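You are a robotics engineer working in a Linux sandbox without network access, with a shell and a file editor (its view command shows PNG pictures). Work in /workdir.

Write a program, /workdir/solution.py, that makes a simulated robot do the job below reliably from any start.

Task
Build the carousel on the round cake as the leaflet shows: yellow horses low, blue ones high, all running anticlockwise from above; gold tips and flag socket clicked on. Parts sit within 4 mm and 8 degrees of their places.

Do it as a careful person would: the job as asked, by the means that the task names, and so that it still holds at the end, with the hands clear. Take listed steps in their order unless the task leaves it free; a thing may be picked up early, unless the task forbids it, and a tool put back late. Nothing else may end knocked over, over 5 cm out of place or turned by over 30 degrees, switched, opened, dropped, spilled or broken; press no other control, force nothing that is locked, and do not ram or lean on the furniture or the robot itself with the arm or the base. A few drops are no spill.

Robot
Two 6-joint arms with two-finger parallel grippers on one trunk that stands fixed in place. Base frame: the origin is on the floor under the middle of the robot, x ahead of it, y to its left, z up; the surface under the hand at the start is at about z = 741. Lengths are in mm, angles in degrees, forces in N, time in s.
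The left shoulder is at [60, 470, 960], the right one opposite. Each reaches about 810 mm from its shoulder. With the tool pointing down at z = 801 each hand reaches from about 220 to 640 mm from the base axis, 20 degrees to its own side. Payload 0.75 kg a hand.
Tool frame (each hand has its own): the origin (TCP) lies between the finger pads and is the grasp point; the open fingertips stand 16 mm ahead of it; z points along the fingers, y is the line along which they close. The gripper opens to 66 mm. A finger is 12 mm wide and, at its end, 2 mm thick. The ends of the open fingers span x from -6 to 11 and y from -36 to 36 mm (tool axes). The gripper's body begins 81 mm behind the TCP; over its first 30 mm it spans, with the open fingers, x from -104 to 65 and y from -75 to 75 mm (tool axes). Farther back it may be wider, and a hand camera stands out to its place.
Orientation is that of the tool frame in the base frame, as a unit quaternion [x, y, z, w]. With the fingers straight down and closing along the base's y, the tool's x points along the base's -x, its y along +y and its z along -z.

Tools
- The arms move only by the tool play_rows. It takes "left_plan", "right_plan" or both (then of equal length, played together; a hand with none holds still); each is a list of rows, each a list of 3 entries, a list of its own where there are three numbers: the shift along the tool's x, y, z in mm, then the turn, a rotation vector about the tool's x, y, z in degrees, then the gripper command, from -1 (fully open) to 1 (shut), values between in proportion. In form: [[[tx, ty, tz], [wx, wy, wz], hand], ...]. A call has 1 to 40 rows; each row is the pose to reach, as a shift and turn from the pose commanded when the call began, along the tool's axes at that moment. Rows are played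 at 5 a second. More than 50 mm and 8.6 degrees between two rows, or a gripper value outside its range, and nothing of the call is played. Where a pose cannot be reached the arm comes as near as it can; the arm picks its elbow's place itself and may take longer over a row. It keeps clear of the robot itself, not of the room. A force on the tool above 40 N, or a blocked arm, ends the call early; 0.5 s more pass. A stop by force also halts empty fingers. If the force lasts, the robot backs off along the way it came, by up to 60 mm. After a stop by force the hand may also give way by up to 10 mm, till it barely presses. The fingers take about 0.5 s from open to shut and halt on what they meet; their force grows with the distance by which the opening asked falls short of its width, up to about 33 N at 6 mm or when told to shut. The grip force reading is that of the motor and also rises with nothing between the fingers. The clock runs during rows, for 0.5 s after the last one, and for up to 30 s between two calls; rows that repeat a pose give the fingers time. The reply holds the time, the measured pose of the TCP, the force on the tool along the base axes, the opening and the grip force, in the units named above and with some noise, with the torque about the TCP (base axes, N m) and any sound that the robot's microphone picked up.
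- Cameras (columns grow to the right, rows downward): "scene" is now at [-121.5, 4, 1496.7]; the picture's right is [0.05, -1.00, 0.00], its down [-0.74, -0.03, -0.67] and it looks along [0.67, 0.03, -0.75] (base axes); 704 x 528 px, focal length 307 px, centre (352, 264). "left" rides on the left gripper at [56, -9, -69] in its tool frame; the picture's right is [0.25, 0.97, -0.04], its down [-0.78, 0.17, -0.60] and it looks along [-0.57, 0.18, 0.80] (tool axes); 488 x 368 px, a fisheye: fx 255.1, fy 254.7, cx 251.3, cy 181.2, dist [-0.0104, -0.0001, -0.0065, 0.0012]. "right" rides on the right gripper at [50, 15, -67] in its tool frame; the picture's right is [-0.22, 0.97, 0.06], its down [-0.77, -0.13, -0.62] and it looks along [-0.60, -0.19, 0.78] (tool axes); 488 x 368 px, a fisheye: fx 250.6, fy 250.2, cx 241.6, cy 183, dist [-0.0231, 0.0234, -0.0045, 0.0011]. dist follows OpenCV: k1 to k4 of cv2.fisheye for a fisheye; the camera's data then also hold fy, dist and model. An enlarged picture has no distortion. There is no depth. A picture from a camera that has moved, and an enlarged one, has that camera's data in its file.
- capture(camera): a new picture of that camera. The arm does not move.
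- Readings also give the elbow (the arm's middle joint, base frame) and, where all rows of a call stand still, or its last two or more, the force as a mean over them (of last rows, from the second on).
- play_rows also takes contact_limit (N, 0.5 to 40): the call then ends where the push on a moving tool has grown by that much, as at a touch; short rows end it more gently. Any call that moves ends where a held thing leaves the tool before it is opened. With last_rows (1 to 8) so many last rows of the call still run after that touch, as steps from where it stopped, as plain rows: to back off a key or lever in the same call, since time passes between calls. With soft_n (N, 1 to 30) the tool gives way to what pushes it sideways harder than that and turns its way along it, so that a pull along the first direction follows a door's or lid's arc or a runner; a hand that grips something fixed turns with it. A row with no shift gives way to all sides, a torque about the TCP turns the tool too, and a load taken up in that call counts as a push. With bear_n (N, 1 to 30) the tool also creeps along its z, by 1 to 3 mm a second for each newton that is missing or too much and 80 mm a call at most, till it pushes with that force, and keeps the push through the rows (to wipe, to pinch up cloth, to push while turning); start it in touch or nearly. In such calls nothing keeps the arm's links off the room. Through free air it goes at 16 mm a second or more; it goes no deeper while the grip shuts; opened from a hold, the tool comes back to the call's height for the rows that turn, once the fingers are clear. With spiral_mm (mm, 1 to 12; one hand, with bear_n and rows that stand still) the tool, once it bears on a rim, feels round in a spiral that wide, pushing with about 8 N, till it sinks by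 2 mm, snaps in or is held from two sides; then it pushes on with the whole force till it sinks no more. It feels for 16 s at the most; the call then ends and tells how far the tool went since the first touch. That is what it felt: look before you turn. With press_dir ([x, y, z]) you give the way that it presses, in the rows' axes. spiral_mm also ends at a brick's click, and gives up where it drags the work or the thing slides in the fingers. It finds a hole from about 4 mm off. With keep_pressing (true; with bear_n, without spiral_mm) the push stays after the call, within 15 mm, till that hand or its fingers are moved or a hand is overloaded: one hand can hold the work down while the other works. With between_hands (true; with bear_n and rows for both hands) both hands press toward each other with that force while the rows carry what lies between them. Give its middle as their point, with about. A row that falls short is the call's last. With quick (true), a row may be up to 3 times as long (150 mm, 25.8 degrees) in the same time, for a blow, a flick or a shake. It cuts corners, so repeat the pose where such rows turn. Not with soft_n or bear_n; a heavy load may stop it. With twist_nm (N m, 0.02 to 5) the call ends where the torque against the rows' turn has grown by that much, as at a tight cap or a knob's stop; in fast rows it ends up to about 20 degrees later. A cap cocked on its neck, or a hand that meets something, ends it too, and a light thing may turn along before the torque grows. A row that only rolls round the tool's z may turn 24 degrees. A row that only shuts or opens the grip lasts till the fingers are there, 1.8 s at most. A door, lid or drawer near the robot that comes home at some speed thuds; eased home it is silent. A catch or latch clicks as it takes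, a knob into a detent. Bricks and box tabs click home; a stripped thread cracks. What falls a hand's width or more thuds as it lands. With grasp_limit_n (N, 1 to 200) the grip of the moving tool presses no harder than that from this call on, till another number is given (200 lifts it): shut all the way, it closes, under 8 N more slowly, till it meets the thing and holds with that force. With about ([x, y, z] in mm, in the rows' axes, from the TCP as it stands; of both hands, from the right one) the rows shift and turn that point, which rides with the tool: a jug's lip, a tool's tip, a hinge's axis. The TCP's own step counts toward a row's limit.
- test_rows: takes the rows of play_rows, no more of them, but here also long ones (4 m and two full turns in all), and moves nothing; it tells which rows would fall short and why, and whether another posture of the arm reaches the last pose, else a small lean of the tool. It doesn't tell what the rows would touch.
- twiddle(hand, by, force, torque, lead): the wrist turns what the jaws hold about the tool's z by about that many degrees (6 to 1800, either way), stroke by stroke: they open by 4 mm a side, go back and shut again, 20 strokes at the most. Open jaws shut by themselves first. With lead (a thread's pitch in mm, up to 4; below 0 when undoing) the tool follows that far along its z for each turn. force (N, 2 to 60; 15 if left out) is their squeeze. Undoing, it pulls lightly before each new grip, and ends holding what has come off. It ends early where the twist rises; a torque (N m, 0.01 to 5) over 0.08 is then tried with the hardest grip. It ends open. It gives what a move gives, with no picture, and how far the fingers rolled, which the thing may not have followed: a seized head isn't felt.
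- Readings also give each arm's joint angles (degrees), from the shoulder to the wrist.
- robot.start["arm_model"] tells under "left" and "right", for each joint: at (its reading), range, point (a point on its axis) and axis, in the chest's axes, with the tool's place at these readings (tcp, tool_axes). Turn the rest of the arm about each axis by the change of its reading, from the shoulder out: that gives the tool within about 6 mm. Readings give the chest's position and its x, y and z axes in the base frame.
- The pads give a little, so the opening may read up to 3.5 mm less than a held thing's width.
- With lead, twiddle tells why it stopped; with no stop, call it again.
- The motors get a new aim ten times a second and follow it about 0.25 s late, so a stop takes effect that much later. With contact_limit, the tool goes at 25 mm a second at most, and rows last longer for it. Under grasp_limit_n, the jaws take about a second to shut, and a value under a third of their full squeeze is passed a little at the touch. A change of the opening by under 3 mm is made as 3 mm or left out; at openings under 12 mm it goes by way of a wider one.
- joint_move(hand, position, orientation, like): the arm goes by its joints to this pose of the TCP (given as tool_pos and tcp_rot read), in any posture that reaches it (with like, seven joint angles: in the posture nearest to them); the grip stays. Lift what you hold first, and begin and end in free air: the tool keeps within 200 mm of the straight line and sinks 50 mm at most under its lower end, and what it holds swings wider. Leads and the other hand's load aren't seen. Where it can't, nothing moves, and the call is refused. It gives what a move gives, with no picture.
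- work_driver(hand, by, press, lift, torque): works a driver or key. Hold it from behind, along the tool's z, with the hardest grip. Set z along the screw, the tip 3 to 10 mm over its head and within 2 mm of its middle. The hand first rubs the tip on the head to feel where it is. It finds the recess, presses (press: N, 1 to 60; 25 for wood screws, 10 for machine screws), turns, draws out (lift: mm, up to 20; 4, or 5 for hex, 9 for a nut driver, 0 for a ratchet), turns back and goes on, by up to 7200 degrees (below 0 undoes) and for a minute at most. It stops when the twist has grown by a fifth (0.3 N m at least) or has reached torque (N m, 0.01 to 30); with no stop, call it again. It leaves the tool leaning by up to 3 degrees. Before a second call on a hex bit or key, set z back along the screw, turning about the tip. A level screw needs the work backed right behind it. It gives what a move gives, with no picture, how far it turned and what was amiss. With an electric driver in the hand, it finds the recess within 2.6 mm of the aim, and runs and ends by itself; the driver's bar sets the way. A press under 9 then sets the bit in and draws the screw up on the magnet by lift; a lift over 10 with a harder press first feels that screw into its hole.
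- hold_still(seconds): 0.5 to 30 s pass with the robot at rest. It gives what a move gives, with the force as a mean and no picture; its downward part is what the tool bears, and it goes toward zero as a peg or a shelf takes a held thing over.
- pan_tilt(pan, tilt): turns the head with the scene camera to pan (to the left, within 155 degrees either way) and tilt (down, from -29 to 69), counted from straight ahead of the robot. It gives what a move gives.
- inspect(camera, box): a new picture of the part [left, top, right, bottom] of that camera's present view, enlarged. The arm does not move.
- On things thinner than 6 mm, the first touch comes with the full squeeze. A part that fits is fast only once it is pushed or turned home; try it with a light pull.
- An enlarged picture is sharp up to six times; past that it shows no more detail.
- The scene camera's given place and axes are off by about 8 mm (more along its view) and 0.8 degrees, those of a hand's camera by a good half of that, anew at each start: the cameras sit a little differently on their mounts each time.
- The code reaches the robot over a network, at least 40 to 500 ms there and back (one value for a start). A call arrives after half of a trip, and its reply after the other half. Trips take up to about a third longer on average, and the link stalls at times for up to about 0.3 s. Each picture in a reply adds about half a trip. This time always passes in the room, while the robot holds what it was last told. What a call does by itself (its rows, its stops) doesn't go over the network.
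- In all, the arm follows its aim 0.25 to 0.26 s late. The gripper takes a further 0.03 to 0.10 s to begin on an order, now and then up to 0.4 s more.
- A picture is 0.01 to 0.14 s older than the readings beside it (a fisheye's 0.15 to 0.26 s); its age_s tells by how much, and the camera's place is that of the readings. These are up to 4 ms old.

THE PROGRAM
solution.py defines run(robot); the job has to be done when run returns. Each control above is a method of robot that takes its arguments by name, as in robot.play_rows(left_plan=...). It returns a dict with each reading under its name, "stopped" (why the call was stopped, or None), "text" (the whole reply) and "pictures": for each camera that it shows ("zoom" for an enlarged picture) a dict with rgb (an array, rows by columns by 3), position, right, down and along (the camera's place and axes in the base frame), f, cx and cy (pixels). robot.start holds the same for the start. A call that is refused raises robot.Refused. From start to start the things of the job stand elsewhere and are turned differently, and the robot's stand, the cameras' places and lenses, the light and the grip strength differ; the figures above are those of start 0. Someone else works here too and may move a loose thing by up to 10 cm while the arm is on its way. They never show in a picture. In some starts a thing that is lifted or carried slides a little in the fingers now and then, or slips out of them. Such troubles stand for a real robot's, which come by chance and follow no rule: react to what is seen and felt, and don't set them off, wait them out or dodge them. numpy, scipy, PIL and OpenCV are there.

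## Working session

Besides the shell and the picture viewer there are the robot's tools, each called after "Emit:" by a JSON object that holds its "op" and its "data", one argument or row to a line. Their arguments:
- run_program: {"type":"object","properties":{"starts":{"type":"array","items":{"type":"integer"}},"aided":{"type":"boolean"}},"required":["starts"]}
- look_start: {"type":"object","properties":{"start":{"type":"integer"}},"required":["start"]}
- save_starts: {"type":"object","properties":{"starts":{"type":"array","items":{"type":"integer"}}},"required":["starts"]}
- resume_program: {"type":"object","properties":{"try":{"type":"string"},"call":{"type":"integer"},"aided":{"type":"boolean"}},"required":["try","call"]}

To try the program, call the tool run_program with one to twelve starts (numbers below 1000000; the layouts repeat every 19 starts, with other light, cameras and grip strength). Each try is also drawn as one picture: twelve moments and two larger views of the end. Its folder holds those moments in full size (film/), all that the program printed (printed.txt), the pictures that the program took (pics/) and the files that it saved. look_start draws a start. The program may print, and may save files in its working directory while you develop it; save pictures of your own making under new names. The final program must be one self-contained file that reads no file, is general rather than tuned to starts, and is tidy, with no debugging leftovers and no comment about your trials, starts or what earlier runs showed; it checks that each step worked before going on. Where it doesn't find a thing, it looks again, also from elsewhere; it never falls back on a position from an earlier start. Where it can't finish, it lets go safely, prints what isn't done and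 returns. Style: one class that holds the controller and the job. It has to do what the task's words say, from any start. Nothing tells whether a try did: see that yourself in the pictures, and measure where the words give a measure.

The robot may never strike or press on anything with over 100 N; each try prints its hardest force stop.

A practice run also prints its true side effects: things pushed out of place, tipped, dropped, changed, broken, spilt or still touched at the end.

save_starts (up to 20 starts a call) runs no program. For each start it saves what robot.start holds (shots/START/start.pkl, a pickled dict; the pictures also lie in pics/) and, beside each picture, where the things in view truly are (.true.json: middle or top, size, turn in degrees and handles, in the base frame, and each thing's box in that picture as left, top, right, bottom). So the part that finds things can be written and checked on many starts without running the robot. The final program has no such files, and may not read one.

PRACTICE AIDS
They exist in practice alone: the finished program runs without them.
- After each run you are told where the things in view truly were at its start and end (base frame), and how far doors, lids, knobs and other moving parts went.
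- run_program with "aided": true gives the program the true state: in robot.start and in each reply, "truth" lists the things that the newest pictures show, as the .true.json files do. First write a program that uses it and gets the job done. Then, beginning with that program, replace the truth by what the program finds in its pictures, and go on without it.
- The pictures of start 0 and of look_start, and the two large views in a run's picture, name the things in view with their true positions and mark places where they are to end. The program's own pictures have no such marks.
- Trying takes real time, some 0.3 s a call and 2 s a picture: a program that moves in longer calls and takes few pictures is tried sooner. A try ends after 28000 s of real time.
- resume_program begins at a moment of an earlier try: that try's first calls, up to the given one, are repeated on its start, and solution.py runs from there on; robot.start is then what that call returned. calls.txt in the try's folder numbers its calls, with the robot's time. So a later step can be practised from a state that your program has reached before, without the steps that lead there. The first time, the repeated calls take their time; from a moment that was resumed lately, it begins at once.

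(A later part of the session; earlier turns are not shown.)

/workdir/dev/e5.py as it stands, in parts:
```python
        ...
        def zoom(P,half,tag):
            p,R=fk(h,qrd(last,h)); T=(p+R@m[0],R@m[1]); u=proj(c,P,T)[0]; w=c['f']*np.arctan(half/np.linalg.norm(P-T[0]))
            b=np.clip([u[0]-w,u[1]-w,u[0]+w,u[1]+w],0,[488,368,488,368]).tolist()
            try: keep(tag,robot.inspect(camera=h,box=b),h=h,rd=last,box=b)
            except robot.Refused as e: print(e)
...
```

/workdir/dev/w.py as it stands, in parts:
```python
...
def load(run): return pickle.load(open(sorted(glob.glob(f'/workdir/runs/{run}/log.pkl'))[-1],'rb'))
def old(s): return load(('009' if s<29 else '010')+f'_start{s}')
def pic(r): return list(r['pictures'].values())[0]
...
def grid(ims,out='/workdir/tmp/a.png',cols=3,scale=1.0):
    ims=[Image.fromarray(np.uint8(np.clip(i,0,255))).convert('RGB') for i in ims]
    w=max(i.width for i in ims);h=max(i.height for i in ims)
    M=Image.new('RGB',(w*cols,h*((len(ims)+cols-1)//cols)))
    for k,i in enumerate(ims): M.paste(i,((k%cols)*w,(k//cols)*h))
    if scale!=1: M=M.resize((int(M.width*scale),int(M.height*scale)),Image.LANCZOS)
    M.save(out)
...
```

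```bash
cd /workdir && ls; ls runs | tail -30; ls runs/021_start27 runs/021_start27/film; ls tmp; cat runs/021_start27/printed.txt | tail -60; cat dev/x7.py
```

```text
__pycache__
dev
pics
runs
shots
solution.py
src
start0
tmp
009_start21
009_start22
009_start23
009_start24
009_start25
009_start26
009_start27
009_start28
010_start29
010_start30
010_start31
010_start32
010_start33
010_start34
010_start35
010_start36
010_start37
011_start19
011_start20
012_start20
013_start27
014_start27
015_start27
016_start27
017_start27
018_start27
019_start27
020_start27
021_start27
022_start27
runs/021_start27:
calls.txt
film
film.png
log.pkl
pics
printed.txt
solution.py

runs/021_start27/film:
00_104s.png
01_124s.png
02_146s.png
03_171s.png
04_208s.png
05_243s.png
06_302s.png
07_355s.png
08_418s.png
09_494s.png
10_605s.png
11_707s.png
all.py
b.png
c1.pkl
c2.pkl
o1
o2
t1.pkl
t3.pkl
  al 327 [1.38 0.82 4.01] [ 0.21 -0.32] [0.84 0.85 1.   0.9 ]
  al 330 [0.37 0.38 4.2 ] [ 0.26 -0.22] [0.82 0.84 1.   0.9 ]
  in 333 [-0.57  0.39 -7.34] [0.04 0.06] [0.81 0.83 1.   1.  ]
  lag [-1.45  0.42 -1.05] [-2.3, 1.0, 4.1]
  end 338 [-0.16  0.09  0.24  0.2   0.53 -0.  ] [0.   0.95] ([555.0, 33.0, 808.0], 0, 82.0, [801.0, 814.0])
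== short spacer left cost 5.2 tilt 50 drop 0.0 cpu 0.6 338
 take True 14.5 [-1.54  0.35  0.59 -0.28  1.81 -0.25]
  al 355 [ 0.23 -2.06 16.04] [-1.25  0.61] [0.96 0.91 0.98 1.  ]
  al 358 [-0.15  0.18  2.87] [-0.32 -0.52] [0.95 0.93 0.98 0.98]
  in 361 [ 0.2   0.83 -6.6 ] [ 0.1  -0.09] [0.91 0.92 1.   1.  ]
  lag [ 0.5  -0.95  0.93] [-0.6, 1.8, 4.1]
  end 366 [-0.07 -0.22  0.21 -1.3   0.02 -0.  ] [0.   0.55] ([465.0, -51.0, 808.0], 0, -139.0, [801.0, 814.0])
== tall spacer left cost 3.4 tilt 38 drop 0.0 cpu 0.7 366
 take True 14.5 [-1.25  0.12 -0.35  0.23  1.49 -0.96]
  al 382 [-2.03 -0.83 12.28] [-1.67  0.39] [0.69 0.98 0.98 0.98]
  al 385 [0.17 0.89 4.34] [-0.09 -0.1 ] [0.77 1.   1.   0.94]
  al 388 [-0.02  0.55  4.14] [-0.02  0.02] [0.88 1.   1.   0.93]
  in 391 [ 0.65 -0.25 -7.26] [-0.26 -0.3 ] [0.82 1.   1.   1.  ]
  lag [ 0.    0.53 -0.95] [0.7, -1.2, 3.9]
  end 396 [ 0.2   0.13  0.71  0.06 -0.25 -0.  ] [1.  0.5] ([470.0, 36.0, 817.0], 0, 97.0, [801.0, 833.0])
== yellow horse left cost 6.3 tilt 32 drop 12.0 cpu 0.5 396
 take True 11.5 [ 0.14  0.52 -0.4   1.11  0.68  0.4 ]
  al 413 [ 3.54 -2.09 19.5 ] [-1.86  0.97] [0.88 0.98 1.   0.99]
  al 416 [ 0.33 -0.63  5.71] [0.13 0.17] [0.68 0.99 1.   0.99]
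  in 419 [-0.08  0.46 -5.99] [-0.27  0.02] [0.78 0.97 1.   1.  ]
  lag [1.28 0.21 1.37] [1.4, -1.6, 3.7]
  end 424 [ 0.4   0.35  1.55  1.15 -0.4   0.43] [0.64 0.91] ([557.0, 32.0, 836.0], 0, 133.0, [814.0, 858.0])
== yellow horse left cost 7.6 tilt 32 drop 18.0 cpu 0.3 424
 take True 11.0 [-0.09  0.04 -2.05  0.22  0.29  0.38]
  STOP 439 stopped in row 9 (right hand): the force on the tool passed its limit at 40 N (the readings are from after the stop); the commanded pose is now the measured one
  al 441 [24.39 -3.78 69.75] [-2.56  7.54] [0.62 0.01 1.   0.  ]
  al 444 [21.13 -6.85 65.09] [-4.86  6.55] [0.57 0.05 1.   0.  ]
Traceback (most recent call last):
  File "solution.py", line 1306, in run
    experiment(c)
    ~~~~~~~~~~^^^
  File "solution.py", line 1344, in experiment
    for s in c.seats[5:13]: trial(c,s)
                            ~~~~~^^^^^
  File "<string>", line 20, in trial
  File "solution.py", line 1283, in carry_to
    return self.step(arm, T @ inv(arm.grasp), **options)
           ~~~~~~~~~^^^^^^^^^^^^^^^^^^^^^^^^^^^^^^^^^^^^
  File "solution.py", line 747, in step
    done = self.play(arm, commands + 2 * commands[-1:])
  File "solution.py", line 1333, in _play
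    q0,c0=arm.q,arm.command; r=_pl(c,arm,commands,**o)
                               ~~~^^^^^^^^^^^^^^^^^^^^
  File "solution.py", line 715, in play
    self.take_readings(self.robot.play_rows(**{f"{arm.hand}_plan": rows}, **options))
                       ~~~~~~~~~~~~~~~~~~~~^^^^^^^^^^^^^^^^^^^^^^^^^^^^^^^^^^^^^^^^^
  File "solution.py", line 1295, in f
    s.n+=1; r=getattr(s.r,name)(**k)
              ~~~~~~~~~~~~~~~~~^^^^^
Refused: row 1 steps farther than a row can; nothing moved
exec(open('/workdir/dev/trial.py').read())
def experiment(c):
    restore(c,'020_start27',266); refresh(c); Spy.log=1
    for s in c.seats[1:5]: s.part.T=shift(z=4)@s.part.T
    for s in c.seats[5:13]: trial(c,s)
    for a in c.arms: c.travel(a,PARKED)
    checkpoint(c,'horses')
```

View /workdir/start0/pics/000_scene.png

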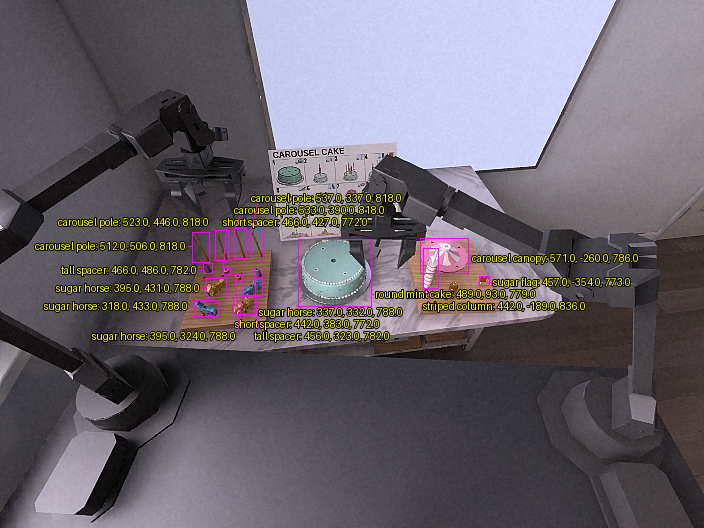

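View /workdir/runs/021_start27/film.png

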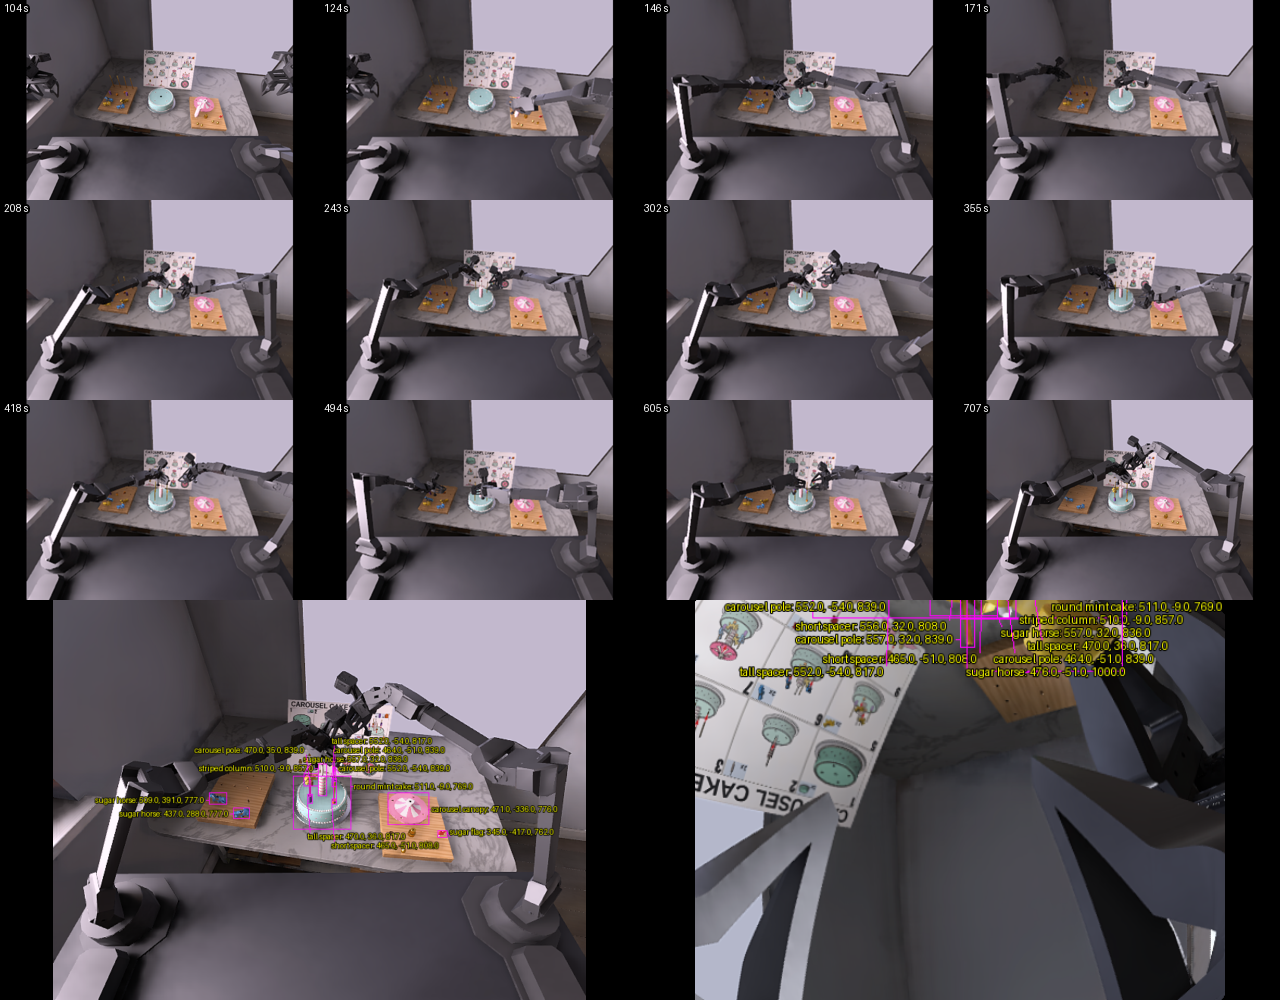

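```bash
cd /workdir; ls runs/021_start27/pics | tail; tail -5 runs/021_start27/calls.txt | cut -c1-300
```

```text
487_zoom.json
487_zoom.png
492_zoom.json
492_zoom.png
493_zoom.json
493_zoom.png
495_zoom.json
495_zoom.png
496_zoom.json
496_zoom.png
440 702.8 s inspect
441 703.0 s inspect
442 706.7 s play_rows
443 706.9 s inspect
444 707.1 s inspect
```

```bash
cd /workdir && ls runs | head -12; ls runs/001*/pics | head -40; ls runs/009_start20/pics; cd dev; python -c "
from w import *
for t,r,k in old(20): print(t,k if len(str(k))<200 else '')
L=load('022_start27'); print([k['w'] for t,k in L if t=='play'][:5]); print([k['text'] for t,k in L if t=='play'][2])
"
```

```text
002_start0
003_start0
004_start0
005_start0
005_start1
006_start0
007_start0
008_start0
009_start19
009_start20
009_start21
009_start22
000_left.json
000_left.png
000_right.json
000_right.png
000_scene.json
000_scene.png
005_scene.json
005_scene.png
006_zoom.json
006_zoom.png
007_zoom.json
007_zoom.png
008_zoom.json
008_zoom.png
009_zoom.json
009_zoom.png
011_zoom.json
011_zoom.png
014_zoom.json
014_zoom.png
016_zoom.json
016_zoom.png
018_zoom.json
018_zoom.png
021_zoom.json
021_zoom.png
023_zoom.json
023_zoom.png
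026_zoom.json
026_zoom.png
028_zoom.json
028_zoom.png
032_zoom.json
032_zoom.png
034_zoom.json
034_zoom.png
037_zoom.json
037_zoom.png
040_zoom.json
040_zoom.png
044_zoom.json
044_zoom.png
046_zoom.json
046_zoom.png
049_zoom.json
049_zoom.png
051_zoom.json
051_zoom.png
054_zoom.json
054_zoom.png
056_zoom.json
056_zoom.png
059_zoom.json
059_zoom.png
061_zoom.json
061_zoom.png
065_zoom.json
065_zoom.png
067_zoom.json
067_zoom.png
069_zoom.json
069_zoom.png
073_zoom.json
073_zoom.png
start {}
scene {}
cake {}
leaflet {}
L {}
R {}
jm {'q': array([-0.87,  0.07,  1.66, -0.02,  0.99,  0.06]), 'h': 'left'}
cal 
jm {'q': array([-1.44,  0.19,  1.55,  0.7 ,  1.33, -0.35]), 'h': 'left'}
cal 
jm {'q': array([-1.06,  0.09,  1.68,  0.06,  0.87, -1.21]), 'h': 'left'}
cal 
jm {'q': array([-0.69,  0.06,  2.  , -1.04,  0.59, -0.81]), 'h': 'left'}
cal 
jm {'q': array([-0.44,  0.37,  1.39, -0.68,  1.33,  0.15]), 'h': 'left'}
cal 
jm {'q': array([-0.6 ,  0.03,  1.76, -0.32,  0.84,  1.35]), 'h': 'left'}
cal 
jm {'q': array([-1.17,  0.11,  1.86,  0.93,  0.65,  0.93]), 'h': 'left'}
cal 
jm {'q': array([-0.85, -0.29,  2.12, -0.06,  0.72,  0.1 ]), 'h': 'left'}
cal 
jm {'q': array([-0.83,  0.48,  1.21, -0.25,  1.29,  0.16]), 'h': 'left'}
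finger 
finger 
finger 
jm {'q': array([-0.3 ,  0.15,  1.61, -0.01,  1.21,  0.05]), 'h': 'left'}
parts 
jm {'q': array([ 0.75, -0.19,  1.95,  0.03,  0.95, -0.08]), 'h': 'right'}
cal 
jm {'q': array([ 1.44, -0.03,  1.82, -0.7 ,  1.35,  0.47]), 'h': 'right'}
cal 
jm {'q': array([ 0.98, -0.17,  1.98, -0.08,  0.83,  1.26]), 'h': 'right'}
cal 
jm {'q': array([ 0.51, -0.17,  2.28,  1.1 ,  0.62,  0.69]), 'h': 'right'}
cal 
jm {'q': array([ 0.23,  0.15,  1.72,  0.69,  1.31, -0.29]), 'h': 'right'}
cal 
jm {'q': array([ 0.4 , -0.21,  2.02,  0.38,  0.84, -1.48]), 'h': 'right'}
cal 
jm {'q': array([ 1.12, -0.12,  2.13, -1.  ,  0.67, -0.81]), 'h': 'right'}
cal 
jm {'q': array([ 0.7 , -0.57,  2.33,  0.08,  0.78, -0.15]), 'h': 'right'}
cal 
jm {'q': array([ 0.69,  0.21,  1.64,  0.29,  1.15, -0.24]), 'h': 'right'}
finger 
finger 
finger 
jm {'q': array([ 0.43, -0.1 ,  1.92,  0.01,  1.15, -0.06]), 'h': 'right'}
parts 
[0.0, 0.0, 0.0, 0.0, 0.0]
t: 15.8
left_tool_pos: [356.9, -66.3, 748.0]
left_tcp_rot: [0.456, 0.797, -0.198, 0.343]
left_contact_force: [-4.4, 10.9, 12.5]
left_mean force: [-4.37, 10.04, 11.63]
left_ft_torque: [0.2, 0.21, 0.0]
left_grip_width: 0.0
left_gripper_force: 26.6
left_joint angles: [61.4, 49.8, 0.0, 88.4, 13.8, -5.0, -12.4]
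left_elbow: [188.0, 235.1, 1108.1]
right_tool_pos: [245.0, -468.2, 1116.5]
right_tcp_rot: [-0.002, 0.999, -0.001, 0.039]
right_contact_force: [4.2, 1.8, 4.6]
right_mean force: [4.2, 2.4, 4.24]
right_ft_torque: [-0.01, -0.02, -0.1]
right_grip_width: 66.0
right_gripper_force: 0.1
right_joint angles: [0.6, -34.6, 0.0, 110.2, -0.1, 99.9, 0.3]
right_elbow: [-61.0, -471.0, 1241.2]
left joints allow a turn about the tool's z of: [350.0, -10.0]
chest position: [-0.2, 0.2, 959.7]
chest axes: [[1.0, 0.0, 0.0002], [0.0, 1.0, -0.0002], [-0.0002, 0.0002, 1.0]]
head pan, tilt: [5.9, 54.6]ls: cannot access 'runs/001*/pics': No such file or directory
```

```bash
cd /workdir/dev; python -c "
from w import *
ims=[]
for s in (21,26):
    r=[r for t,r,k in old(s) if t=='leaflet'][0]; ims.append(pic(r)['rgb'])
grid(ims,cols=2)
"; ls ../runs/00[2-5]_start0/pics/*zoom.png | wc -l
```

```text
74
```

View /workdir/tmp/a.png

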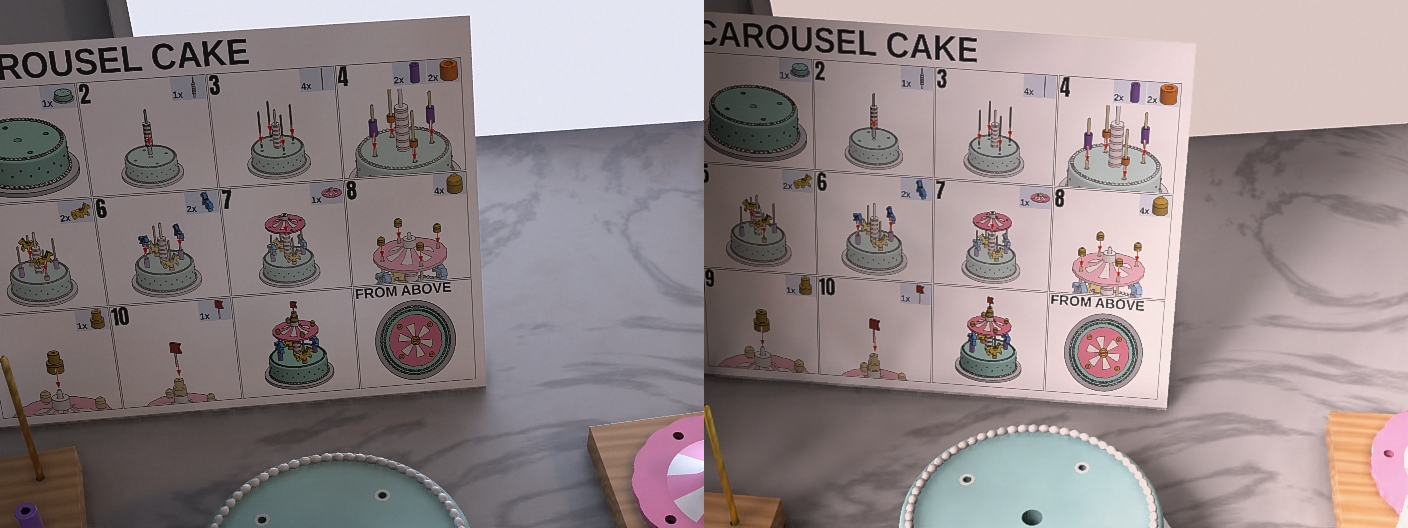

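```bash
cd /workdir/dev; python -c "
from w import *
fs=sorted(glob.glob('../runs/00[2-5]_start0/pics/*zoom.png')); ims=[]
for i,f in enumerate(fs):
    im=cv2.resize(np.array(Image.open(f).convert('RGB')),(100,90)); cv2.putText(im,str(i),(2,12),0,.45,(255,255,0)); ims.append(im)
grid(ims,cols=13)
"
```

```text
(no output)
```

View /workdir/tmp/a.png

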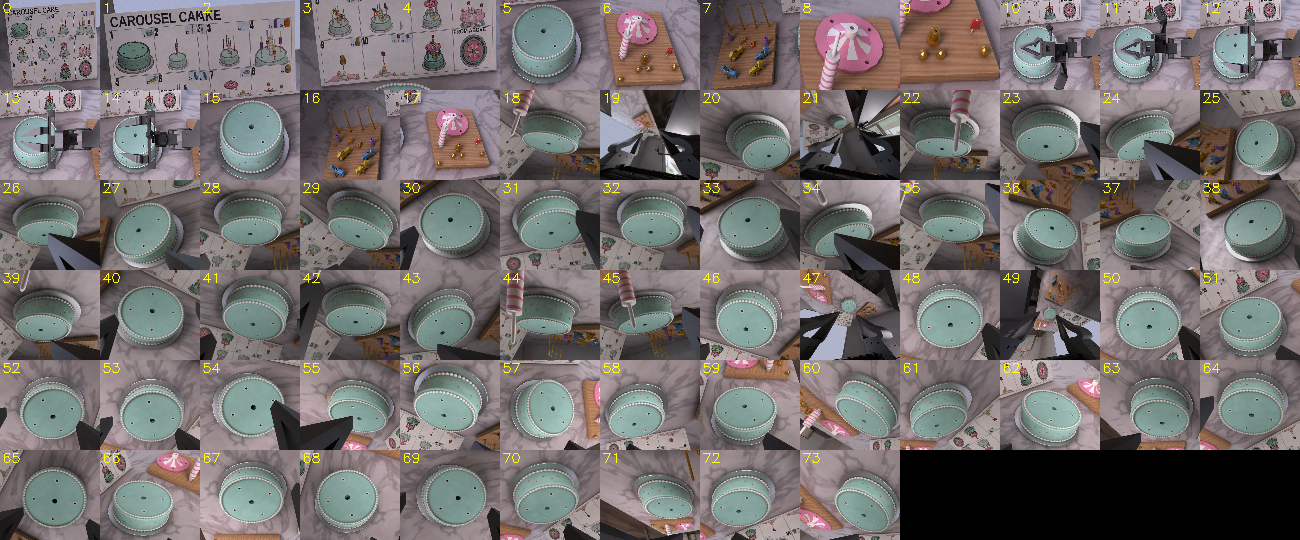

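```bash
cd /workdir/dev; python -c "
from w import *
fs=sorted(glob.glob('../runs/00[2-5]_start0/pics/*zoom.png'))
im=np.array(Image.open(fs[4]).convert('RGB')); print(im.shape)
a=cv2.resize(im[0:470,110:690],None,fx=2,fy=2,interpolation=cv2.INTER_CUBIC)*1.3
grid([a],cols=1)
"
```

```text
(528, 704, 3)
```

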